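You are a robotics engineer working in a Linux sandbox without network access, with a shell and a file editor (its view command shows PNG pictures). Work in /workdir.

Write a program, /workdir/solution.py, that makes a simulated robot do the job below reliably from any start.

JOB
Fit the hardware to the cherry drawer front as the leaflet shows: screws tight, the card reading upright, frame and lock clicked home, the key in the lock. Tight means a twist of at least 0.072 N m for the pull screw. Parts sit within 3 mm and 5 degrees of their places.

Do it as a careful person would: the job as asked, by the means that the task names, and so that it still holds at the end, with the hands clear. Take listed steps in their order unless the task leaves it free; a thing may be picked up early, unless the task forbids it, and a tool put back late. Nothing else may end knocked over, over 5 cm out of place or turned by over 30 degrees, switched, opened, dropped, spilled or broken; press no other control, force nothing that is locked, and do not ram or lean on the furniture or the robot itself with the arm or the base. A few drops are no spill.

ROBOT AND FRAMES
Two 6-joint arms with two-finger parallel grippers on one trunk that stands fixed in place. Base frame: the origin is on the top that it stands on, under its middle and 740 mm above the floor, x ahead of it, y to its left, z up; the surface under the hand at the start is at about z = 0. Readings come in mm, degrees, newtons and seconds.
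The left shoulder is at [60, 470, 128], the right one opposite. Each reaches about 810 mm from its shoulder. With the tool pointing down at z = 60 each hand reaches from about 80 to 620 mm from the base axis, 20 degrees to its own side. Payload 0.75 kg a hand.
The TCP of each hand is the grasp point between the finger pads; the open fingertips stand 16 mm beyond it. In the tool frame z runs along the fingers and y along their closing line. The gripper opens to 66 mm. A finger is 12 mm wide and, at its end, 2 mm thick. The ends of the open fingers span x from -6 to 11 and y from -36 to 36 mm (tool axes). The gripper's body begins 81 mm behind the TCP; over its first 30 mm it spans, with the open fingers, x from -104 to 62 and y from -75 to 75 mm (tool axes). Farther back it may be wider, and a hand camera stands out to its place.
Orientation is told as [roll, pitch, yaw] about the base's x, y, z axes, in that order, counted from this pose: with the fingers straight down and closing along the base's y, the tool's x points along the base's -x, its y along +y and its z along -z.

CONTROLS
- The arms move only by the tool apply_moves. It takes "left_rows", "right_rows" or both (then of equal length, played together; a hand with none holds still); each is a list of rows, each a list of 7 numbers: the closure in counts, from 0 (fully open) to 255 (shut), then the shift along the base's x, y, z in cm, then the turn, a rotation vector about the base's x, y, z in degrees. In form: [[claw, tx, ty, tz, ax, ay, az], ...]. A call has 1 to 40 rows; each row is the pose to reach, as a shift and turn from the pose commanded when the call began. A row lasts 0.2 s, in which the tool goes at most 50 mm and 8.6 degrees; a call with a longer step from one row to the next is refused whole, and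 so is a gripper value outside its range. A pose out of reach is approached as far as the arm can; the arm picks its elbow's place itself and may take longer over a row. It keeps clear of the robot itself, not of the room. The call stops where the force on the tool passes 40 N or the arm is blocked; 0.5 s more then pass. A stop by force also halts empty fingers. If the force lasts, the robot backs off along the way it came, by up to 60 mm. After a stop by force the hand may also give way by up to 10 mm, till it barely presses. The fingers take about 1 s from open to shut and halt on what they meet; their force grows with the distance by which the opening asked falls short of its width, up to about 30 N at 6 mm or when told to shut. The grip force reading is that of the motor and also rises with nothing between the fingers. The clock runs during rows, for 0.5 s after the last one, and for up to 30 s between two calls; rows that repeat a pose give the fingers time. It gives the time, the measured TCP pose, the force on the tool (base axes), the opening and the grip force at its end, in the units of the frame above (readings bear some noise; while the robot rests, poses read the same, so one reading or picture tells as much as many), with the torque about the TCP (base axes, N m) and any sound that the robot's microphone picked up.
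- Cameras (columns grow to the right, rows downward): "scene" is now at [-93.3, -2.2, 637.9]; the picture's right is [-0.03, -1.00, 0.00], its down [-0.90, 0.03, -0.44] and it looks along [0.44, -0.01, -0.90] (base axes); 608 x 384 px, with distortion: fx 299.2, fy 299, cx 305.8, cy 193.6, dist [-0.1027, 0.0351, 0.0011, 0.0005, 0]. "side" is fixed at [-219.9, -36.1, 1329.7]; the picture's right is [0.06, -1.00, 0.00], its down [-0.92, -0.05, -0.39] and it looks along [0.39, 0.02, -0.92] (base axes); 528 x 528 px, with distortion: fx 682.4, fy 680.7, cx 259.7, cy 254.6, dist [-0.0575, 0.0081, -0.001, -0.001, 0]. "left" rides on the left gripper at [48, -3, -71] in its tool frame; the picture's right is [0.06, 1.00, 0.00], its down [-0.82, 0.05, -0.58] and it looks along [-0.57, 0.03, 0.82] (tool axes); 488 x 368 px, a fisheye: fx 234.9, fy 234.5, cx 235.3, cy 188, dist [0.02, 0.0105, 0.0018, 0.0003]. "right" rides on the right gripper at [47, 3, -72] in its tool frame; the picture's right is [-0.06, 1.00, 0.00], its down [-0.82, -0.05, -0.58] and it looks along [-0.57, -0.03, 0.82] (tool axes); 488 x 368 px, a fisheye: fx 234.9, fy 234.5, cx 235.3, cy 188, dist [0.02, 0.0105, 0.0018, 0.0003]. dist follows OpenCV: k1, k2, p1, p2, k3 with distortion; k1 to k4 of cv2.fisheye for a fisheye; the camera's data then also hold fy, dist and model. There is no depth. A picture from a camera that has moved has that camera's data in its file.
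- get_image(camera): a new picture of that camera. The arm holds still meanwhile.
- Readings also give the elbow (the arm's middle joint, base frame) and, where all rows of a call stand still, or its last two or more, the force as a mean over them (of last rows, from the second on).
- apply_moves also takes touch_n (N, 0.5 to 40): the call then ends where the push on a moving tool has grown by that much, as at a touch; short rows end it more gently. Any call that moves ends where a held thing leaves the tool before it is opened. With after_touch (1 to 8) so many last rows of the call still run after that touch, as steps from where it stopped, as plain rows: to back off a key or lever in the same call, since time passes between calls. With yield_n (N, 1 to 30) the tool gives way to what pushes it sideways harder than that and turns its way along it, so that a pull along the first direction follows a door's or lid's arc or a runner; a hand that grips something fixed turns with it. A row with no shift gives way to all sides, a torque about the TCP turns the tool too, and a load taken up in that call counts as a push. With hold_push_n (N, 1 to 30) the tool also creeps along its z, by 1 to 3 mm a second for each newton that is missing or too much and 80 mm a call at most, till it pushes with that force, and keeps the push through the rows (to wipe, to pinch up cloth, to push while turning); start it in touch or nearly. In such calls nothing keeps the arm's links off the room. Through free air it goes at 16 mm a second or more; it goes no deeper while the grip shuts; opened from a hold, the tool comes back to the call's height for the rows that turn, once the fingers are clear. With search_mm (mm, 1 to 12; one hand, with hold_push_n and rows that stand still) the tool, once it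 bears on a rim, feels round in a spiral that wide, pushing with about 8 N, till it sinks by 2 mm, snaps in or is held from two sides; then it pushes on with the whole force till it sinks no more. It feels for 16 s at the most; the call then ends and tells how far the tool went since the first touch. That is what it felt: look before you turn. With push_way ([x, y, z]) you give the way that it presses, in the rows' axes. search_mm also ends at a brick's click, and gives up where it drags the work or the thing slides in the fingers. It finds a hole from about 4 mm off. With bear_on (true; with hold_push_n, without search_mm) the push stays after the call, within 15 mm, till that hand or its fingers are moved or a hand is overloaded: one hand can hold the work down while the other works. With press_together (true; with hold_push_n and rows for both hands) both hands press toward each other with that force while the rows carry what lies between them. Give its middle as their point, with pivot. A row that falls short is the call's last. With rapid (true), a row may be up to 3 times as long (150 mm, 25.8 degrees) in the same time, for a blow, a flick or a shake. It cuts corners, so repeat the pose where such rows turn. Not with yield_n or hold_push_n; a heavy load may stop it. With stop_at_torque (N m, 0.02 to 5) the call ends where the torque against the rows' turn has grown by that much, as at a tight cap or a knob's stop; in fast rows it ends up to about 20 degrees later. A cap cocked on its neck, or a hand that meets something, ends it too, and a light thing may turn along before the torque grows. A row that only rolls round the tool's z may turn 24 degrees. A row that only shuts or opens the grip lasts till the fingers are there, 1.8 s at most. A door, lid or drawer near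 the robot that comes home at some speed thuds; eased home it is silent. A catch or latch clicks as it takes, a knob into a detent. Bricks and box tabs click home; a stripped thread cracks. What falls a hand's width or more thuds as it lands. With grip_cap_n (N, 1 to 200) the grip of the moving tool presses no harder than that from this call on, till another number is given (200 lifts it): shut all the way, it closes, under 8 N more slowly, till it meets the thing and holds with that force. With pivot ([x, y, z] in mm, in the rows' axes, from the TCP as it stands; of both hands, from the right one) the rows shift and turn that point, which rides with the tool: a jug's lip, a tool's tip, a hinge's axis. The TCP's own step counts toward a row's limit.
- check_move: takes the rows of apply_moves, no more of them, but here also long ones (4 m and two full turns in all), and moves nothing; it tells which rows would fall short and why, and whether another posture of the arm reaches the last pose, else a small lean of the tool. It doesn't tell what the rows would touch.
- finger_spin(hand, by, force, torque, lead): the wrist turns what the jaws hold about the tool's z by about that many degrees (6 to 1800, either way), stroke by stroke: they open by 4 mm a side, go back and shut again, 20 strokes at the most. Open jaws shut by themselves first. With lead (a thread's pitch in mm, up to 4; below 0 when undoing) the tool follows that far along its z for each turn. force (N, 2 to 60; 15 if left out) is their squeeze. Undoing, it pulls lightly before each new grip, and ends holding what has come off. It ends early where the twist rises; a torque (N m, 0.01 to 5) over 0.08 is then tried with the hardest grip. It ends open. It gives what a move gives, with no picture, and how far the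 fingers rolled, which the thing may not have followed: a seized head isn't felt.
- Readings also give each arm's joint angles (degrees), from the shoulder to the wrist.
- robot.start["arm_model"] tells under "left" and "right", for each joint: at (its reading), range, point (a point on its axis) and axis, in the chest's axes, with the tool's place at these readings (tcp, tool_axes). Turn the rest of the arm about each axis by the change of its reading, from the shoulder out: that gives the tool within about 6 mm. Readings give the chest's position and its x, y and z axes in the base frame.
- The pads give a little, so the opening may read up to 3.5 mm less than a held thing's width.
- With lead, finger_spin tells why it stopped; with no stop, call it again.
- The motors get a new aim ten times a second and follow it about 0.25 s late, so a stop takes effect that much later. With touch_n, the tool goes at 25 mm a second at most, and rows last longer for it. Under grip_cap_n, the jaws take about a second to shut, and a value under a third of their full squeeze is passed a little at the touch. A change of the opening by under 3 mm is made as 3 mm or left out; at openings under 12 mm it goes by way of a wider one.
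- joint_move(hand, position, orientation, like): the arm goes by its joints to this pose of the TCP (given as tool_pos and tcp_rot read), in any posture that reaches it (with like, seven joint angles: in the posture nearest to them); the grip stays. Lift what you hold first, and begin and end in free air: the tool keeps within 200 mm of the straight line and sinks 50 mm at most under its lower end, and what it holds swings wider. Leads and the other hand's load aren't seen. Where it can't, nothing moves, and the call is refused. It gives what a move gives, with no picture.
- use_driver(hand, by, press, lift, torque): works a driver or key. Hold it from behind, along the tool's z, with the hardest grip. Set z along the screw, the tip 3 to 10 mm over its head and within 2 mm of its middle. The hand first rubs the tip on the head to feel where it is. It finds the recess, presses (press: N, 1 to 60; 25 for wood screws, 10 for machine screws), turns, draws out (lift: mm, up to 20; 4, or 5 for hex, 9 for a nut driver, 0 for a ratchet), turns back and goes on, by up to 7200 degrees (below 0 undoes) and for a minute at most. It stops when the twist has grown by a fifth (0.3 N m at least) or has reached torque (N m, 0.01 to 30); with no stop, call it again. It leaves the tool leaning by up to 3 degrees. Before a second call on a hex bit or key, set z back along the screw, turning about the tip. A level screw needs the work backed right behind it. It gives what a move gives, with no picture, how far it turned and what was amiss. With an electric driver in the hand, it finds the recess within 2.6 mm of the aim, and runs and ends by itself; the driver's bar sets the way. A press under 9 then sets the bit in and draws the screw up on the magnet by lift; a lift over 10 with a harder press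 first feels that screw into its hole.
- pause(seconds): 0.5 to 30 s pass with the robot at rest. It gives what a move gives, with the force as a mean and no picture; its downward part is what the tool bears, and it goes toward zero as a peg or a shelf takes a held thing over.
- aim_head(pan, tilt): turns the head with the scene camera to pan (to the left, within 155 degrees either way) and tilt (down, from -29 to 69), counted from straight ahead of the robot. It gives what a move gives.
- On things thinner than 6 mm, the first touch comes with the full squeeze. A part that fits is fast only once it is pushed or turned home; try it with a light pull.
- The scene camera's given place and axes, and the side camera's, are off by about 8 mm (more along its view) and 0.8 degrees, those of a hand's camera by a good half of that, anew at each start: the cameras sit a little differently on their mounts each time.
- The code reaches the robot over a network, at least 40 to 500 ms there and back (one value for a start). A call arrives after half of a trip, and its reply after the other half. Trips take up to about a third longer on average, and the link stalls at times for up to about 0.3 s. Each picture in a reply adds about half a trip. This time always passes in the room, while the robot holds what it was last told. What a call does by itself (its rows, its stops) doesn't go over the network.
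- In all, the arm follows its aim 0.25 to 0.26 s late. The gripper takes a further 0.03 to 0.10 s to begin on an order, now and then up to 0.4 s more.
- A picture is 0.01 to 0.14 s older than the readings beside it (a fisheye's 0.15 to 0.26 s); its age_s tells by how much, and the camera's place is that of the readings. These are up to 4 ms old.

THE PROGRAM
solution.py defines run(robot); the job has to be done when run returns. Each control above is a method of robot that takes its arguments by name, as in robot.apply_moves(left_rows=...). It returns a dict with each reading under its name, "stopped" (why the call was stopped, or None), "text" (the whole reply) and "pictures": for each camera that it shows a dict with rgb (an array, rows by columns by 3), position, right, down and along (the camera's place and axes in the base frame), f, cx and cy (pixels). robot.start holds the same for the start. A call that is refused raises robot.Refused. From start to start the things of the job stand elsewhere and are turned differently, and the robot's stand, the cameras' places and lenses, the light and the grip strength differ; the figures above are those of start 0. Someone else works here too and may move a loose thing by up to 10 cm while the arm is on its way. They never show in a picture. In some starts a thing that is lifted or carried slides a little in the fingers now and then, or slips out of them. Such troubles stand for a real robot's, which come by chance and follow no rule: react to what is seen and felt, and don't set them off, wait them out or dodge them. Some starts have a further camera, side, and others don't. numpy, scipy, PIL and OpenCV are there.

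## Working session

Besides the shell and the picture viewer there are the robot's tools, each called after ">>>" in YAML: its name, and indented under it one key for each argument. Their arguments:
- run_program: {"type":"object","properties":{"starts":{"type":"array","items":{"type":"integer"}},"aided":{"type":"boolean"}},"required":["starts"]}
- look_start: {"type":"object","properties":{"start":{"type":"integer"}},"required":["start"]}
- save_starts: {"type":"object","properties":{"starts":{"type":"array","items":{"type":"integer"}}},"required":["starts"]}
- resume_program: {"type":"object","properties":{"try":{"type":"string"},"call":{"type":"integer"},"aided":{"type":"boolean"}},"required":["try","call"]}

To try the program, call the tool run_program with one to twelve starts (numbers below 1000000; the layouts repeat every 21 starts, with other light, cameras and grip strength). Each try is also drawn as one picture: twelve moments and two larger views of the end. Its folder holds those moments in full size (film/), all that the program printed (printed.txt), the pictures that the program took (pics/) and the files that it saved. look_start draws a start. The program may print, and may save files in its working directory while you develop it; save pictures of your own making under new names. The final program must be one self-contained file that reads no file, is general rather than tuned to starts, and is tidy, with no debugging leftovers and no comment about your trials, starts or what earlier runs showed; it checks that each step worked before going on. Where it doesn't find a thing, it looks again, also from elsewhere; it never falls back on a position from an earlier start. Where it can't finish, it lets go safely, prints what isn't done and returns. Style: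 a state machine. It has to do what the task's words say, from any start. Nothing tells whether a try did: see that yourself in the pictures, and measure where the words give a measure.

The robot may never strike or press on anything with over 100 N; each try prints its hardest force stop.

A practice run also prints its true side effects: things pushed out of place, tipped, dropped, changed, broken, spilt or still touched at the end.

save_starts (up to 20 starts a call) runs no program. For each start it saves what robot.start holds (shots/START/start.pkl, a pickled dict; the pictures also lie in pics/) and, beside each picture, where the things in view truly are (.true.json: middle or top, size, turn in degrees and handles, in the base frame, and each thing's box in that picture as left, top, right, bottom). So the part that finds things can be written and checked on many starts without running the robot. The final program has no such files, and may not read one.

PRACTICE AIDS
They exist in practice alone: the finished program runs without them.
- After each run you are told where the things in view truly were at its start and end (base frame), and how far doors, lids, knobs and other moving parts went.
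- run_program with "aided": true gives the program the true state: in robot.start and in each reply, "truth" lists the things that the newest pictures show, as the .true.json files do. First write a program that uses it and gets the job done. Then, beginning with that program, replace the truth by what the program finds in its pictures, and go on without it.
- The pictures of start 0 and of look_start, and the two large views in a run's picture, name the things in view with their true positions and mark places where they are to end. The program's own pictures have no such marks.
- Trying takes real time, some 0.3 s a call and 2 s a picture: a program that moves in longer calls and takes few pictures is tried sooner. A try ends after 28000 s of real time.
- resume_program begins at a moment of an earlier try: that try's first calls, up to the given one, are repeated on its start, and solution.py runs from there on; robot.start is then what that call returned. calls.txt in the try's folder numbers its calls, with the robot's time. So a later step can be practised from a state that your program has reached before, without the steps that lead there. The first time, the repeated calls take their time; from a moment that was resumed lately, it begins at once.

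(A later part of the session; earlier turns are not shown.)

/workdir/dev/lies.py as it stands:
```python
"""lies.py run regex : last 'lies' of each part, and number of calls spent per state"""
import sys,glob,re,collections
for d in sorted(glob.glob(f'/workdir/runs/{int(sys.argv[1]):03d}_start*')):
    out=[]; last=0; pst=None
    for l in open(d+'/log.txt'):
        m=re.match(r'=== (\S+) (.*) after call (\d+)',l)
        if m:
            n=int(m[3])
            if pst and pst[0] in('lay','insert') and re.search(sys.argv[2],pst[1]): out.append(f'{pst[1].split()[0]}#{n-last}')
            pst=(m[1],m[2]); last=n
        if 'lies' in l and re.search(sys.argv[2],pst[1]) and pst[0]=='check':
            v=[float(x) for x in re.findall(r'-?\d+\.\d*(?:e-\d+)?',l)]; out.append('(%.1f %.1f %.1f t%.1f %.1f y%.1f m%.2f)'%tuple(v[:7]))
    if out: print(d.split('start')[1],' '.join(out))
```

```bash
cd /workdir && grep -h "grasp gap" runs/05[45]_*/log.txt runs/060_start2[1345]/log.txt | awk '{printf "%d\n",$4}' | sort -n | head -12 | tr '\n' ' '; python3 dev/lies.py 55 'plate|pull' 2>&1 | cut -c1-200;  python3 dev/lg.py 60 start=24 from=295 to=336 w=150 | cut -c1-200; cat src/40_models.py | sed -n 1,49p
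```

```text
-5 -1 0 10 17 17 18 19 21 23 24 24 10 plate#18 (-0.2 0.2 0.3 t-0.1 -0.4 y-0.2 m0.99) pull#15 (-0.1 1.2 -2.1 t0.1 -0.1 y0.9 m0.82)
11 plate#6 (0.2 -0.5 0.8 t-0.1 -0.2 y-0.2 m0.95) pull#17 (0.1 0.5 -3.8 t-0.1 -0.1 y0.2 m0.63)
12 plate#27 (0.3 -0.1 0.8 t0.0 -0.3 y0.1 m1.00) pull#96 (-0.0 0.1 -3.5 t-0.0 0.0 y-0.4 m0.79)
13 plate#10 (0.3 0.2 0.3 t-0.0 -0.4 y0.1 m1.00)
14 plate#32 (-0.1 0.5 0.5 t0.0 -0.3 y0.3 m0.99) pull#14 (-0.1 0.2 -3.4 t0.1 -0.1 y-0.2 m0.79)
16 plate#25 (0.2 0.0 0.6 t-0.0 -0.3 y0.3 m1.00) pull#22 (-0.1 1.5 -3.4 t-0.1 -0.0 y0.9 m0.86)
17 plate#10 (-0.3 0.4 0.6 t-0.0 -0.2 y-0.0 m1.00) pull#40 (0.3 -0.0 1.3 t-0.1 -0.2 y-0.3 m0.79)
3 plate#18 (0.2 -0.0 0.5 t0.0 -0.3 y-0.0 m1.00) pull#8 (0.4 -0.1 -3.1 t0.0 -0.1 y-0.1 m0.81)
5 plate#18 (0.2 -0.2 0.7 t-0.0 -0.3 y0.2 m0.99) pull#11 (0.9 0.8 2.6 t-0.1 -0.4 y0.4 m0.74)
6 plate#30 (0.2 0.1 0.6 t-0.0 -0.3 y0.0 m1.00) pull#40 (0.9 0.5 2.7 t-0.0 -0.4 y0.1 m0.67)
7 plate#31 (0.3 0.0 0.4 t-0.1 -0.4 y0.0 m0.97) pull#22 (0.5 -0.1 2.4 t0.1 -0.3 y-0.3 m0.61)
8 plate#31 (0.2 0.1 0.8 t-0.0 -0.2 y0.1 m0.99) pull#12 (-0.2 1.2 -3.1 t0.1 -0.1 y0.8 m0.77)
##### /060_start24
 347:.85 348:.61> bit [ 58.7 -31.6 38.5] [-0.4 -0.0]
 349:.83 350:.70> bit [ 59.6 -33.9 38.2] [-0.3 0.1]
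=== drive tightening @304 t=498.3
309 508.4 mv [] r [336.0 -46.7 188.8] [-0.1 2.4 98.8] F[12.9 19.8 20.3] w41.6 g32.6 ['heard: click']
 351:.83 352:.67> bit [ 60.5 -32.4 30.1] [-0.3 -1.2]
> sunk [-1.0 0.8 2.0] click
> truth [336. -44. 236.] [('cross screwdriver' [483.0 -380.0 101.0] -80.0 1) ('electric cross screwdriver' [333.0 -44.0 226.0] 7.0 1)]
> Trouble in drive: the screw did not run in
=== recover tightening @313 t=514.9
=== aim_bit tightening @316 t=526.1
 353:.86 354:.90> driver [ 1.4 -0.0 171.3] 0.8
 355:1.00 356:.94 357:.92> driver [ 1.4 -0.0 171.3] 0.9
 358:.88 359:.82 360:.81> bit [ 59.3 -37.0 43.8] [ 0.3 -0.1]
 361:.84 362:.59> bit [ 60.3 -33.9 39.9 ] [0.2 0.2]
=== drive tightening @330 t=549.0
334 557.4 mv [] r [337.9 -43.7 194.7] [0.6 3.7 97.4] F[8.8 10.1 16.7] w41.6 g33.3 ['heard: click']
 363:.84 364:.69> bit [ 60.2 -33.4 29. ] [0.6 0.2]
> sunk [2.6 3.0] click


# ---------------------------------------------------------------- shapes (mm)

TIP = 16            # the fingertips stand this far beyond the TCP
TOP = 19            # face of the drawer front; its frame has x toward the lock and y toward its top edge
FOOT = TOP + 7      # top of the fitted pull's feet
PULL_ROW, CARD_ROW, LOCK_X, SCREW_X = -34, 32, 115, 60


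def finger_edges(width):
    parts = []
    for s in (-1, 1):
        y = s * (width / 2 - .06)
        near, far, outer = np.array([4.83, y, TIP]), np.array([-4.83, y, TIP]), np.array([4.83, y + s * 1.92, TIP])
        for a, b, count in ((near, far, 8), (far, far + 40 * np.array([-.369, s * .103, -1]), 20),
                            (outer + 25 * np.array([.199, s * .431, -1]), outer, 14)):
            parts.append(line(*(a, b)[::s], count, DARK))
    return np.vstack(parts)


def finger_bodies(width):
    """Corners of convex bodies that hold the fingers, in tool axes."""
    slices = ((TIP, -5, 5, 0, 2), (-14, -16, 11, 3, 15), (-45, -28, 20, 5, 38), (-75, -34, 26, 5, 55))
    rings = [[box((x0, x1), (s * (width / 2 + y0), s * (width / 2 + y1)), (z,)) for z, x0, x1, y0, y1 in slices]
             for s in (-1, 1)]
    return [np.vstack(r[i:i + 2]) for r in rings for i in range(3)]


def front_edges(fitted=()):
    """The drawer front's outline, those of its holes and recesses that are still open, and of what is fitted."""
    parts = [rectangle(0, 0, TOP, 340.3, 144.2, (56, 20), WARM)]
    if 'plate' not in fitted:
        parts += [rectangle(0, PULL_ROW, TOP, 151.9, 30.2, (16, 6), DARK, INSIDE)]
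        parts += [circle(s * SCREW_X, PULL_ROW, TOP - 1.4, 5.2, 14, DARK) for s in (-1, 1)]
    if 'pull' in fitted:
        parts += [rectangle(0, PULL_ROW, TOP + 3, 149.5, 27.6, (30, 8), ANY, INSIDE)]
    if 'card' not in fitted:
        parts += [rectangle(0, CARD_ROW, TOP - .4, 78.1, 40, (12, 8), DARK, INSIDE)]
    if 'frame' not in fitted:
        parts += [circle(s * 47, CARD_ROW, TOP, 2.5, 10, DARK) for s in (-1, 1)]
    if 'ring' not in fitted:
        parts += [circle(LOCK_X, CARD_ROW, TOP, 15.9, 20, DARK, INSIDE)]
        parts += [circle(LOCK_X, CARD_ROW, TOP - 1.4, 9.6, 7, DARK, BOTH, (a - 50, a + 50)) for a in (0, 180)]
        parts += [line((LOCK_X + s * 4, CARD_ROW + s * 8.1, TOP - 1.4), (LOCK_X - s * 4, CARD_ROW + s * 8.1, TOP - 1.4),
                       4, DARK) for s in (-1, 1)]
    else:
        parts += [circle(LOCK_X, CARD_ROW, TOP + 2.6, 15.05, 30, BRASS, INSIDE)]
    return np.vstack(parts)
```

```bash
cd /workdir && wc -l src/*.py && cat src/70_job.py
```

```text
   62 src/10_geom.py
   66 src/20_camera.py
  139 src/25_edges.py
   74 src/30_survey.py
   49 src/40_models.py
  141 src/45_parts.py
  285 src/50_arm.py
   49 src/60_turn.py
  688 src/70_job.py
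 1553 total


# ---------------------------------------------------------------- the job

ROUGH = (20, 20, 12, 3, 3, 4)       # how far off a thing's pose may be at a hand's first look
NEAR = (4, 4, 3, .6, .6, 1)         # and after the hand has come closer
LEVEL = (20, 20, 4, .2, .2, 4)      # and where too little of it shows to tell its tilt
GRIPPER = np.array([[(-104, -75, -230), (66, 75, -50)],     # corners of the gripper's body in tool axes
                    [(-16, -50, -50), (11, 50, TIP)]])      # and of its fingers
FINGERTIPS = box((-4.8, 4.8), (0,), (TIP,))
LEANS = sorted(box(spaced(4, 2), spaced(4, 2), (0,)), key=norm)     # how a camera may be tilted from its readings
CARRY = 66                          # things are carried with their lowest point this high
PATIENCE = 7                        # troubles that are put up with in one step


class Missing(Trouble):
    """A thing is not where it was last seen."""

    def __init__(self, name):
        super().__init__(f'the {name} is not where it was')
        self.name = name


class Job:
    """The state machine. Each state is a method that returns the name of the next one."""

    def __init__(self, robot):
        self.robot = robot
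        self.left, self.right = Arm(robot, 'left'), Arm(robot, 'right')
        self.done = []          # steps of the leaflet that are done
        self.name = None        # the present step
        self.grasped = None     # pose of the held thing in tool axes as the fingers closed
        self.held = None        # and at the newest look; None for an empty hand
        self.loose = None       # pose of the present part if it is neither on its stand nor in the hand
        self.touches = 0        # how often it has been tucked in or pressed since it was last held
        self.troubles = []      # those of the present step, each with the state that it came up in
        self.slack = [SCREW_X, -SCREW_X]        # where screws stand that are not tight yet
        self.docked = None      # pose of the screwdriver in its stand

    @property
    def part(self):
        return PARTS[self.name]

    @property
    def arm(self):
        """The arm on the side where the present part is kept."""
        return self.left if self.name in PARTS and self.part.stand == 'board' else self.right

    @property
    def places(self):
        return self.arm.places

    @property
    def screw(self):
        return self.slack[-1]

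    # ---- getting about

    def clearance(self, T):
        """The gap between the gripper's body at T and the two screwdrivers in their stand."""
        local = apply(inv(T) @ self.right.places['driver'], UPRIGHTS[:, :3])
        return min((norm(local - np.clip(local, *corners), axis=1) - UPRIGHTS[:, 3]).min() for corners in GRIPPER)

    def travel(self, arm, goal):
        """Take a hand to a pose, by a detour if the straight way leads near the screwdrivers."""
        start = arm.T
        need = min(25, self.clearance(start), self.clearance(goal)) - 2

        def cost(stops):
            poses = [T for A, B in zip([start] + stops, stops) for T in arm.stretch(A, B, 60)]
            return (sum(norm(B[:3, 3] - A[:3, 3]) for A, B in zip([start] + stops, stops))
                    + 100 * max(need - min(map(self.clearance, poses)), 0)
                    + 20 * max(max(max(10 - arm.spare(T), 150 - arm.reach(T), 0) for T in poses[:-1]), 0))

        routes = [[goal]]
        if cost([goal]) > norm(goal[:3, 3] - start[:3, 3]) + 1:
            for x, y, z in box(spaced(140, 70), spaced(140, 70), (0,)).tolist() + [(0, 0, 170)]:
                routes += [[shift(x, y, z) @ start, goal], [shift(x, y, z) @ goal, goal]]
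        arm.go(*min(routes, key=cost), step=45)

    def park(self, *arms):
        """Raise these hands and swing them aside, out of the head camera's view."""
        for arm in arms:
            side = np.sign(arm.shoulder[1])
            home = hand_down(240, 470 * side, 285, 0)
            if norm(arm.T[:3, 3] - home[:3, 3]) > 30:
                up = shift(y=80 * (arm is self.left and self.name == 'tightening'), z=max(110 - arm.T[2, 3], 0)) @ arm.T
                y = max(up[1, 3], 280) if arm is self.left else min(up[1, 3], -130)
                arm.go(up, hand_down(min(up[0, 3], 250), y, 270, heading(arm.T)), home, step=48)

    # ---- looking

    def survey(self, *names):
        """Find these things with the head camera."""
        self.park(self.right, self.left)
        missing = list(names)
        for pan, tilt in ((0, 60), (-25, 55), (25, 55)):
            self.robot.aim_head(pan=pan, tilt=tilt)
            view = View(self.robot.get_image(camera='scene')['pictures']['scene'])
            maps = colour_maps(view, mat_tint(view))
            for name in list(missing):
                last = self.places.get(name)
                _, T = spot(view, maps, LOOKS[name], yaws=spaced(180, 5) if last is None else heading(last) + spaced(60, 5))
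                x, y = T[:2, 3]
                score, T = spot(view, maps, LOOKS[name], (x - 220, x + 220, y - 220, y + 220), 2.5,
                                heading(T) + spaced(4, 1))
                if score > .4:
                    self.left.places[name] = self.right.places[name] = T
                    missing.remove(name)
            if not missing:
                return
        raise Trouble('could not find: ' + ', '.join(missing))

    def locate(self, arm, name, model, wide=False, view=None, spread=None):
        """Measure a thing's pose with a hand's camera, starting from where it was last seen."""
        view, last, fits = view or arm.look(), arm.places[name], []
        if not wide:
            T = search([(view, model[::2])], last, spaced(9, 1.5), spaced(9, 1.5), blur=2)
            fits.append(fit([(view, model)], T, spread or NEAR))
        for lean in LEANS[:1] if spread is LEVEL else LEANS:
            if fits and max(match for _, match in fits) > .74:
                break
            T = turned(rotation(lean), view.T[:3, 3]) @ last
            T = search([(view, model[::2])], T, spaced(45, 3), spaced(45, 3), yaws=spaced(12, 2))
            fits.append(fit([(view, model)], T, spread or ROUGH, (10, 7, 5, 3, 2, 1.5)))
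        T, match = max(fits, key=lambda found: found[1])
        if match < .55:
            raise Missing(name)
        fix = arm.level(T)
        view.T, arm.places[name] = fix @ view.T, fix @ T
        note('lean', rotvec(arm.lean))
        return arm.places[name]

    def target(self):
        """Where the present part belongs, in the base frame."""
        return self.places['front'] @ self.part.home

    def offset(self, T):
        """The shift and turn of the present part, standing at T, from its place."""
        off = inv(self.target()) @ T
        return np.r_[off[:3, 3], rotvec(off[:3, :3])]

    def near(self):
        """Whether the loose part lies about at its place."""
        off = self.offset(self.loose)
        return norm(off[:3]) < 12 and abs(off[5]) < max(self.part.turn, 12)

    def gripping(self):
        """Whether the fingers stand as wide as the thing that they should hold."""
        return -3.6 < self.arm.width - (self.part.width if self.name in PARTS else DRIVER_WIDTH) < 2

    def feel(self):
        """Measure how the part sits in the hand, where it may have slid down. Returns the picture, with it left out."""
        arm, part, view = self.arm, self.part, self.arm.look()
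        if not self.gripping():
            raise Trouble(f'the {self.name} has slipped out of the fingers')
        pairs = [(view, part.shank)]
        T = arm.T @ self.grasped @ shift(z=(inv(self.grasped) @ self.held)[2, 3])
        spread, pads = (.4, 1.5, 3, *part.swivel), apply(inv(self.grasped), (0, 0, TIP - 5))
        found, match = max((fit(pairs, T @ shift(z=z), spread, pivot=pads) for z in (0, -4, -8)),
                           key=lambda found: found[1] - .015 * norm(found[0][:3, 3] - T[:3, 3]))
        T = found if match > .5 else arm.T @ self.held
        view.hide(T, part.body, 2)
        self.held = inv(arm.T) @ T
        arm.point = apply(self.held, (0, 0, part.body[:, 2].min()))
        note('held', (inv(self.grasped) @ self.held)[:3, 3], rotvec((inv(self.grasped) @ self.held)[:3, :3]), match)
        return view

    def sight(self, wide=False):
        """Look at the held part and the front. Returns the part's shift and turn from its place."""
        view = self.feel()
        self.locate(self.arm, 'front', front_edges(self.done), wide, view)
        if self.part.hole is not None:
            T, match = fit([(view, self.part.hole)], self.target(), (.6, .6, .01, .01, .01, .01), (3, 2, 1.5))
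            self.places['front'] = T @ inv(self.part.home)
        note('   off', self.offset(self.arm.T @ self.held))
        return self.offset(self.arm.T @ self.held)

    def look_past(self, view):
        """Measure the front's pose round the part that lies on it."""
        clear = view.hidden.copy()
        for T in (self.target(), self.loose):
            view.hide(T, self.part.body, 6)
        self.locate(self.arm, 'front', front_edges(self.done), view=view)
        view.hidden = clear

    def inspect(self):
        """Look at the part where it lies on the front. Returns its shift and turn from its place."""
        part, view = self.part, self.arm.look()
        self.look_past(view)
        last = self.target() @ planar(*self.offset(self.loose)[[0, 1, 5]] * (1, 1, part.turn < 90))
        starts = self.target(), search([(view, part.edges)], last, spaced(8, 1), spaced(8, 1), blur=1.5)
        T, match = max((fit([(view, part.edges)], T, (2, 2, 2, .4, .4, 2)) for T in starts), key=lambda found: found[1])
        note('   lies', self.offset(T), match)
        if match < .45:
            raise Trouble(f'the {self.name} is not at its place')
        self.loose = T
        return self.offset(T)

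    def feel_driver(self):
        """Measure how the screwdriver sits in the hand. Returns the picture, with it left out."""
        arm, view = self.right, self.right.picture()
        if not self.gripping():
            raise Trouble('the screwdriver has slipped out of the fingers')
        pairs, pads = [(view, DRIVER_FACE)], apply(inv(self.held), (0, 0, 0))
        T = search(pairs, arm.T @ self.held, spaced(5, 1), spaced(5, 1), blur=2)
        T, _ = fit(pairs, T, (2, 2, .3, 1, 1, 2), (8, 5, 3, 2, 1.5), pads)
        pairs.append((view, DRIVER_CROSS))
        T = search(pairs, T, spaced(1, .5), spaced(1, .5), spaced(9, .5) - 5, blur=2)
        T, match = fit(pairs, T, (2, 2, 2, 1, 1, 2), pivot=pads)
        if match < .55:
            raise Trouble('the right camera does not show the screwdriver clearly')
        self.held = inv(arm.T) @ T
        arm.point = self.held[:3, 3]
        note('driver', arm.point, match)
        for body in DRIVER_BODIES:
            view.hide(T, body, 1)
        return arm.look(view)

    def watch(self, azimuth=None):
        """A picture of the bit from between the left fingers, with its pose counted from the front."""
        arm = self.left
        if azimuth is not None:
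            goal = arm.places['front'] @ planar(self.screw, PULL_ROW, azimuth - 90) @ grasp(-87, 46, 0, 28)
            arm.go(*([shift(y=70, z=70) @ goal, goal] if norm(arm.miss(goal)) > 250 else [goal]))
        view = arm.look()
        front = self.locate(arm, 'front', front_edges(self.done), azimuth is not None, view)
        view.T = inv(front) @ view.T
        return view

    def gauge(self, *views):
        """Find the bit in such pictures, and from that where the front lies for the right arm.
        Two pictures settle it; a single one only trims it. Returns the bit's tip in the front's frame."""
        driver = self.right.T @ self.held
        T = inv(self.places['front']) @ driver
        toward = [(inv(T) @ view.T)[:2, 3] for view in views]
        pairs = [(view, moved(planar(0, 0, math.degrees(math.atan2(-y, -x))), DRIVER_BIT))
                 for view, (x, y) in zip(views, toward)]
        if len(views) > 1:
            T = search(pairs, T, spaced(8, 1), spaced(8, 1), spaced(8, 2), blur=1.2)
        T, match = fit(pairs, T, (3, 3, 3, 1.5, 1.5, .01) if len(views) > 1 else (.3, .3, .3, .3, .3, .01), (3, 2, 1.5))
        if match < .5:
            raise Trouble('the left camera does not show the bit')
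        self.places['front'] = self.right.level(driver @ inv(T)) @ driver @ inv(T)
        note('bit', T[:3, 3], np.degrees(T[:2, 2]))
        return T[:3, 3]

    # ---- states

    def prepare(self):
        self.park(self.right, self.left)
        for arm in (self.left, self.right):
            arm.calibrate()
        return 'turn_front'

    def turn_front(self):
        """Swing the front round on the mat till both arms reach the places that they serve."""
        self.left.places, self.right.places = {}, {}
        self.survey(*LOOKS)
        surveyed, fronts = dict(self.places), {}
        for arm, yaw in ((self.left, 0), (self.right, 180)):
            x, y = PUSH_POINTS[arm.side]
            arm.claw = 0
            arm.go(hand_down(240, np.sign(y) * 230, 240, yaw),
                   arm.vantage(apply(surveyed['front'], (x * .8, y * .3, TOP)), yaw, 140), step=48)
            fronts[arm] = self.locate(arm, 'front', front_edges(), wide=True)
            arm.claw = 255
            beside = hand_down(*apply(fronts[arm], (x, y + np.sign(y) * 16, 7 + TIP)), yaw)
            arm.go(shift(z=45) @ beside)
            arm.settle(shift(z=45) @ beside, 2, 2)
            arm.go(beside, step=20)
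        middle = np.mean([T[:3, 3] for T in fronts.values()], 0)
        correction = shift(*(middle - surveyed['front'][:3, 3])[:2])
        surveyed = {name: correction @ T for name, T in surveyed.items()}
        states = plan_turn(surveyed, self.left, self.right)
        aims = {}
        for arm, front in fronts.items():
            x, y = PUSH_POINTS[arm.side]
            path = [hand_down(*p + (front[:3, 3] - middle)[:2], arm.T[2, 3], heading(arm.T))
                    for p in on_front(states, (x, y - np.sign(y) * 4))]
            aims[arm] = arm.aims([blend(A, B, f) for A, B in zip([arm.T] + path, path) for f in (.5, 1)])
        if play(aims):
            raise Trouble('the front did not slide')
        for arm in fronts:
            arm.places = dict(surveyed, front=planar(*states[-1]))
        backs = {arm: 12 * np.sign(PUSH_POINTS[arm.side][1]) * self.places['front'][:3, 1] for arm in fronts}
        play({arm: arm.aims([shift(*back[:2], z) @ arm.T for z in (0, 5, 20, 45, 70, 85)]) for arm, back in backs.items()})
        self.park(self.right)
        return 'choose'

    def choose(self):
        """Go on with the leaflet's next step."""
        self.loose, self.troubles = None, []
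< truncated lines 305-372 >
..., self.pick_grasp(T)
            if G is not last:
                self.travel(arm, shift(z=80) @ T @ spin @ G)
                T, turn = self.find_part(wide=True), spin
        if self.loose is not None:
            # The open fingertips must stay clear of what it lies on.
            tips = apply(G, FINGERTIPS)[:, 2].min()
            G = shift(z=max(.2 + 7 * abs((T @ turn)[2, 1]) - tips, 0)) @ G
        for height in (40, 14):
            arm.go(T @ turn @ shift(z=height) @ G, step=25)
            T = self.find_part()
        arm.settle(T @ turn @ shift(z=4) @ G, 1, 1.5)
        arm.settle(T @ turn @ G, .8, .5, 7)
        T = self.find_part() @ turn
        note('grasp', (inv(T @ G) @ arm.T)[:3, 3])
        self.grasped = inv(arm.T) @ T
        self.grasped[1, 3] -= apply(self.grasped, G[:3, 3])[1]
        arm.grip(0, grip_cap_n=CARD_GRIP if self.name == 'card' else 200)
        note('width', arm.width)
        if not self.gripping():
            raise Trouble(f'the fingers missed the {self.name}')
        self.held, self.touches = self.grasped, 0
        for rise in (6, 12):
            arm.nudge((0, 0, rise))
        self.feel()
        arm.go(shift(z=CARRY - apply(arm.T, arm.point)[2]) @ arm.T)
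        self.feel()
        return 'carry'

    def over_home(self, height):
        """The hand's pose that has the held part this high over its place."""
        return self.target() @ shift(z=height) @ inv(self.held)

    def carry(self):
        self.travel(self.arm, self.over_home(CARRY - TOP + self.part.entry))
        self.sight(wide=True)
        self.arm.go(self.over_home(self.part.entry + 14), step=25)
        self.sight()
        return 'lay' if self.part.entry < 3 else 'insert'

    def align(self, height, within=.3):
        """Bring the held part this high over its place, looking after every correction."""
        arm = self.arm
        for _ in range(8):
            arm.settle(self.over_home(height), .8 * within, .8, 3, lean=2)
            off = self.sight()
            tip = (inv(self.target()) @ arm.T @ [*arm.point, 1])[:2]
            if abs(off[5]) > self.part.turn or norm(off[3:5]) > 1.5:
                arm.go(self.over_home(height + 4), step=12)
                self.sight()
            elif abs(tip).max() < within and abs(off[2] - height) < 1.2:
                return

    def lowest(self):
        """How high the part is over its place when the fingertips come down to the rim of its opening."""
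        tips = apply(inv(self.held), FINGERTIPS)
        return self.part.body[:, 2].min() + self.part.entry - tips[:, 2].min()

    def lay(self):
        """Set a flat part down on its recess."""
        arm, rim = self.arm, max(self.part.entry, self.lowest())
        for _ in range(3):
            self.align(rim + 2)
            arm.nudge(arm.miss(self.over_home(rim - 2)))
            if abs(self.sight()[:2]).max() < .5:
                break
            arm.nudge((0, 0, 4))
            self.sight()
        return 'let_go'

    def insert(self):
        """Feed a part into its hole, as far as it goes freely."""
        arm, part = self.arm, self.part
        for _ in range(5):
            self.align(part.entry + 2)
            last, height, floor = np.inf, part.entry + 2, max(self.lowest() + .5, -1)
            while floor + 1.7 < height < last - 1:
                arm.nudge(arm.miss(self.over_home(max(height - 4.5, floor))))
                last, height = height, self.sight()[2]
            if height < part.entry - 3.5:
                return 'let_go'
            # It stands on the rim, which tells how far it is from the camera.
            ray = part.shank[:, :3].mean(0) - apply(inv(self.held), arm.eye[:3, 3])
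            self.grasped = self.held = self.held @ shift(*ray * np.clip(part.entry - height, -2, 2) / ray[2])
            arm.nudge((0, 0, 5))
            self.sight()
        raise Trouble(f'the {self.name} does not go into its hole')

    def let_go(self):
        arm = self.arm
        arm.grip(self.part.width + 8, grip_cap_n=200)
        self.loose, self.held, arm.point = arm.T @ self.held, None, np.zeros(3)
        arm.nudge((0, 0, 10))
        arm.go(shift(z=20) @ arm.T)
        return 'check'

    def check(self):
        """See how the part lies, and have it tucked in, pressed or taken up again if need be."""
        arm, part, off = self.arm, self.part, self.inspect()
        if self.name == 'card' and self.touches < (1 if (abs(off[[0, 1, 2, 5]]) < (1.1, .85, 1, .8)).all() else 8):
            return 'tuck'
        if norm(off[:2]) > part.slack or off[2] > 4.5 or abs(off[5]) > 3 * part.turn:
            raise Trouble(f'the {self.name} lies beside its place')
        if self.name in SNAP_SPAN and 'snap' not in arm.sounds and (off[2] > .9 or not self.touches):
            return 'press'
        self.done.append(self.name)
        arm.go(shift(z=CARRY + TIP - arm.T[2, 3]) @ arm.T)
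        return 'choose'

    def tuck(self):
        """Skim the shut fingertips over the rim where the card overhangs it most, so that it drops in."""
        arm, off = self.arm, self.offset(self.loose)
        corners = apply(planar(*off[[0, 1, 5]]), self.part.body)[:, :2]
        corner, axis = np.unravel_index((abs(corners) - CARD_HALF).argmax(), corners.shape)
        way = np.eye(2)[axis] * np.sign(corners[corner])
        edge = apply(planar(*off[[0, 1, 5]]), (*np.sign(corners[corner]) * CARD_HALF * np.maximum(
            abs(way), min(abs(off[5]) / 3, .7)), 0))[:2]
        start, stroke = edge + way * (8, 5), edge @ way - CARD_HALF[axis] + 4
        yaw = 180 * round(heading(inv(self.target()) @ arm.T) / 180)

        def tips(height):
            return self.target() @ shift(*start) @ grasp(0, self.part.entry + height, yaw)

        arm.claw, arm.point = 255, np.array([0, 0, TIP])
        arm.go(tips(22), tips(10), step=20)
        self.look_past(arm.look())
        arm.settle(tips(3), .6)
        arm.settle(tips(.7), .8, .4, 4)
        note('tuck', way, (inv(self.target()) @ arm.T @ [*arm.point, 1])[:3])
        arm.nudge(-self.target()[:3, :2] @ way * stroke)
        note('tuck', stroke, (inv(self.target()) @ arm.T @ [*arm.point, 1])[:3])
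        self.touches += 1
        arm.nudge((0, 0, 6))
        return 'stand_off'

    def stand_off(self):
        """Go back to where the part shows clear between the open fingers."""
        self.arm.aim_claw(self.part.width + 8)
        self.arm.go(self.target() @ shift(z=32) @ inv(self.grasped), step=20)
        return 'check'

    def press(self):
        """Press the part down with the fingertips till it snaps home."""
        arm, top = self.arm, self.part.body[:, 2].max()
        arm.aim_claw(SNAP_SPAN[self.name])
        arm.point = np.array([0, 0, TIP])
        arm.go(self.target() @ grasp(0, top + self.offset(self.loose)[2] + 10))
        top += self.inspect()[2]
        arm.settle(self.target() @ grasp(0, top + 2), .4)
        self.touches += 1
        for force in (1, 6, 11, 16):
            arm.push(arm.miss(self.target() @ grasp(0, top - 2)), force)
            if 'snap' in arm.sounds:
                break
        arm.push((0, 0, 3), 0)
        arm.go(shift(z=30) @ arm.T)
        if 'snap' not in arm.sounds:
            raise Trouble(f'the {self.name} was not heard to snap home')
        return 'check'

    def fetch_driver(self):
        """Take the electric screwdriver from behind and draw it out of its stand."""
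        arm, stand, cap = self.right, self.places['driver'], moved(DRIVER_REST, DRIVER_CAP)
        arm.claw, arm.point = 0, np.zeros(3)
        self.park(arm)
        arm.go(arm.vantage(apply(stand, (10, 0, 226)), heading(stand) + 90, 65), step=48)
        view = arm.look()
        stand = self.locate(arm, 'driver', STANDS['driver'], True, view, (20, 20, 12, 1, 1, 4))
        x, y = (inv(stand) @ search([(view, cap)], stand, spaced(24, 1), spaced(24, 1), blur=1.2))[:2, 3]
        self.places['driver'] = stand @ turned(rotation(np.degrees((-y, x, 0)) / 156), (0, 0, 70))
        model = np.vstack([STANDS['driver'], cap])
        T = self.locate(arm, 'driver', model, view=view, spread=ROUGH) @ DRIVER_REST
        for height in (85, 40):
            arm.settle(shift(z=height) @ T @ DRIVER_GRASP, 1.5, 2)
            view = arm.look()
            T = self.locate(arm, 'driver', model, view=view) @ DRIVER_REST
            T = search([(view, DRIVER_CAP)], T, spaced(4, 1), spaced(4, 1), yaws=spaced(14, 2), blur=1.5)
            T, match = fit([(view, DRIVER_CAP)], T, (3, 3, 1, .1, .1, 2))
            if match < .6:
                raise Trouble('the screwdriver is not in its stand')
        arm.settle(T @ DRIVER_GRASP, 1, 2)
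        arm.grip(0, grip_cap_n=200)
        if not self.gripping():
            raise Trouble('the fingers missed the screwdriver')
        self.held, self.docked, arm.load = inv(arm.T) @ T, DRIVER_REST, DRIVER_WEIGHT
        stand = self.locate(arm, 'driver', STANDS['driver'], view=self.feel_driver(), spread=LEVEL)
        self.docked = inv(stand) @ arm.T @ self.held
        note('docked', self.docked[:3, 3], np.degrees(self.docked[:2, 2]))
        arm.go(shift(z=84) @ arm.T, step=20)
        return 'aim_bit'

    def bit_at(self, height):
        """The right hand's pose that has the bit's tip over the next screw, this high above the table."""
        return self.places['front'] @ shift(self.screw, PULL_ROW, height) @ inv(self.held)

    def aim_bit(self):
        """Bring the bit just over the screw's head, watched by the left hand's camera."""
        arm = self.right
        self.left.claw, self.left.point = 0, np.zeros(3)
        arm.go(self.bit_at(82), step=18)
        self.locate(arm, 'front', front_edges(self.done), True, self.feel_driver())
        arm.go(self.bit_at(50), step=20)
        self.feel_driver()
        self.gauge(self.watch(28), self.watch(-28))
        arm.go(self.bit_at(42), step=12)
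        for _ in range(5):
            arm.settle(self.bit_at(SEATED + 5.5), .3, 1, 4, lean=3)
            if norm(self.gauge(self.watch())[:2] - (self.screw, PULL_ROW)) < .55:
                break
        return 'drive'

    def drive(self):
        """Press the bit into the screw; the driver runs by itself till its clutch clicks."""
        arm, seat = self.right, self.bit_at(SEATED)
        arm.sounds = ''
        for above in (1.5, -1):
            arm.nudge(arm.miss(shift(z=above) @ seat))
        sunk = []
        while 'click' not in arm.sounds and (len(sunk) < 3 or sunk[-3] + .4 < sunk[-1] < 9):
            arm.push((*arm.miss(seat)[:2], -1.5), 5)
            sunk.append(arm.miss(seat)[2])
        height = self.gauge(self.watch())[2]
        note('sunk', np.array(sunk), arm.sounds)
        arm.push((0, 0, 2), 0)
        arm.nudge((0, 0, 10))
        arm.go(self.bit_at(76), step=15)
        if 'click' not in arm.sounds or abs(height - DRIVEN) > 2.5:
            raise Trouble('the screw did not run in')
        self.slack.pop()
        return 'aim_bit' if self.slack else 'return_driver'

    def return_driver(self):
        """Put the screwdriver back into its stand."""
        arm = self.right

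        def docked(height):
            return self.places['driver'] @ shift(z=height) @ self.docked @ inv(self.held)

        self.park(self.left)
        self.feel_driver()
        arm.go(shift(z=15) @ arm.T, docked(92))
        self.locate(arm, 'driver', STANDS['driver'], True, self.feel_driver(), LEVEL)
        for height in (76, 70, 55):
            arm.settle(docked(height), .8, 1.5, 4, lean=1.5)
            self.locate(arm, 'driver', STANDS['driver'], view=self.feel_driver(), spread=LEVEL)
            note('dock', arm.miss(docked(height)))
        arm.go(docked(2), step=15)
        arm.settle(docked(0), 1.5, 1, 2, lean=3)
        note('dock', arm.miss(docked(0)))
        arm.grip(66)
        self.held, arm.load, arm.point = None, 0, np.zeros(3)
        arm.go(shift(z=110) @ arm.T, step=25)
        self.done.append(self.name)
        return 'choose'

    def withdraw(self):
        """Lift the working hand clear. If it has lost what it held, note where, and open it."""
        arm, before = self.arm, self.arm.T
        if self.held is None:
            arm.grip(min(arm.width + 10, 66), grip_cap_n=200)
        top = 256 if self.held is not None else 274
        arm.rise(top - arm.T[2, 3] if self.name == 'tightening' else min(30, 130 - arm.T[2, 3]))
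        if self.held is not None and not self.gripping():
            self.loose, self.held, arm.load = before @ self.held, None, 0
            arm.grip(66, grip_cap_n=200)

    def recover(self):
        """After a trouble: get clear, then take the step up again from a fresh look."""
        state, trouble = self.troubles[-1]
        if len(self.troubles) > PATIENCE:
            return 'give_up'
        if self.name is None:
            for arm in (self.left, self.right):
                arm.rise(120 - arm.T[2, 3])
            return 'prepare' if state == 'prepare' else 'turn_front'
        if self.name in SNAP_SPAN and self.held is not None and 'snap' in self.arm.sounds:
            return 'let_go'
        self.withdraw()
        if isinstance(trouble, Missing) and (trouble.name != 'driver' or self.held is None):
            self.survey(trouble.name)
        if self.name in self.done:
            return 'choose'
        if self.name == 'tightening':
            self.park(self.left)
            if self.held is None:
                return 'fetch_driver' if self.slack else 'choose'
            return 'aim_bit' if self.slack else 'return_driver'
        if self.held is not None:
            return 'carry'
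        if self.loose is None:
            return 'take'
        return 'stand_off' if self.near() and state not in ('check', 'seek', 'take') else 'seek'

    def give_up(self):
        """Put down what the hand holds."""
        arm = self.arm
        if self.held is not None and self.name == 'tightening':
            self.withdraw()
            self.return_driver()
        elif self.held is not None:
            low = shift(z=-apply(arm.T, arm.point)[2]) @ arm.T
            play({arm: arm.aims(arm.stretch(arm.T, low, 10))}, touch_n=15)
            self.held = None
        self.withdraw()
        return 'finish'

    def finish(self):
        """Take the hands away."""
        self.park(self.right, self.left)
        return 'end'

    def run(self, state='prepare'):
        while state != 'end':
            try:
                state = self.step(state)
            except (Trouble, self.robot.Refused) as trouble:
                print(f'Trouble in {state}: {trouble}')
                self.troubles.append((state, trouble))
                state = {'give_up': 'finish', 'finish': 'end'}.get(state, 'recover')
        left = [name for name in STEPS if name not in self.done]
        print('Not done: ' + ', '.join(left) if left else 'All the hardware is fitted.')

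    def step(self, state):
        return getattr(self, state)()


def run(robot):
    Job(robot).run()
```

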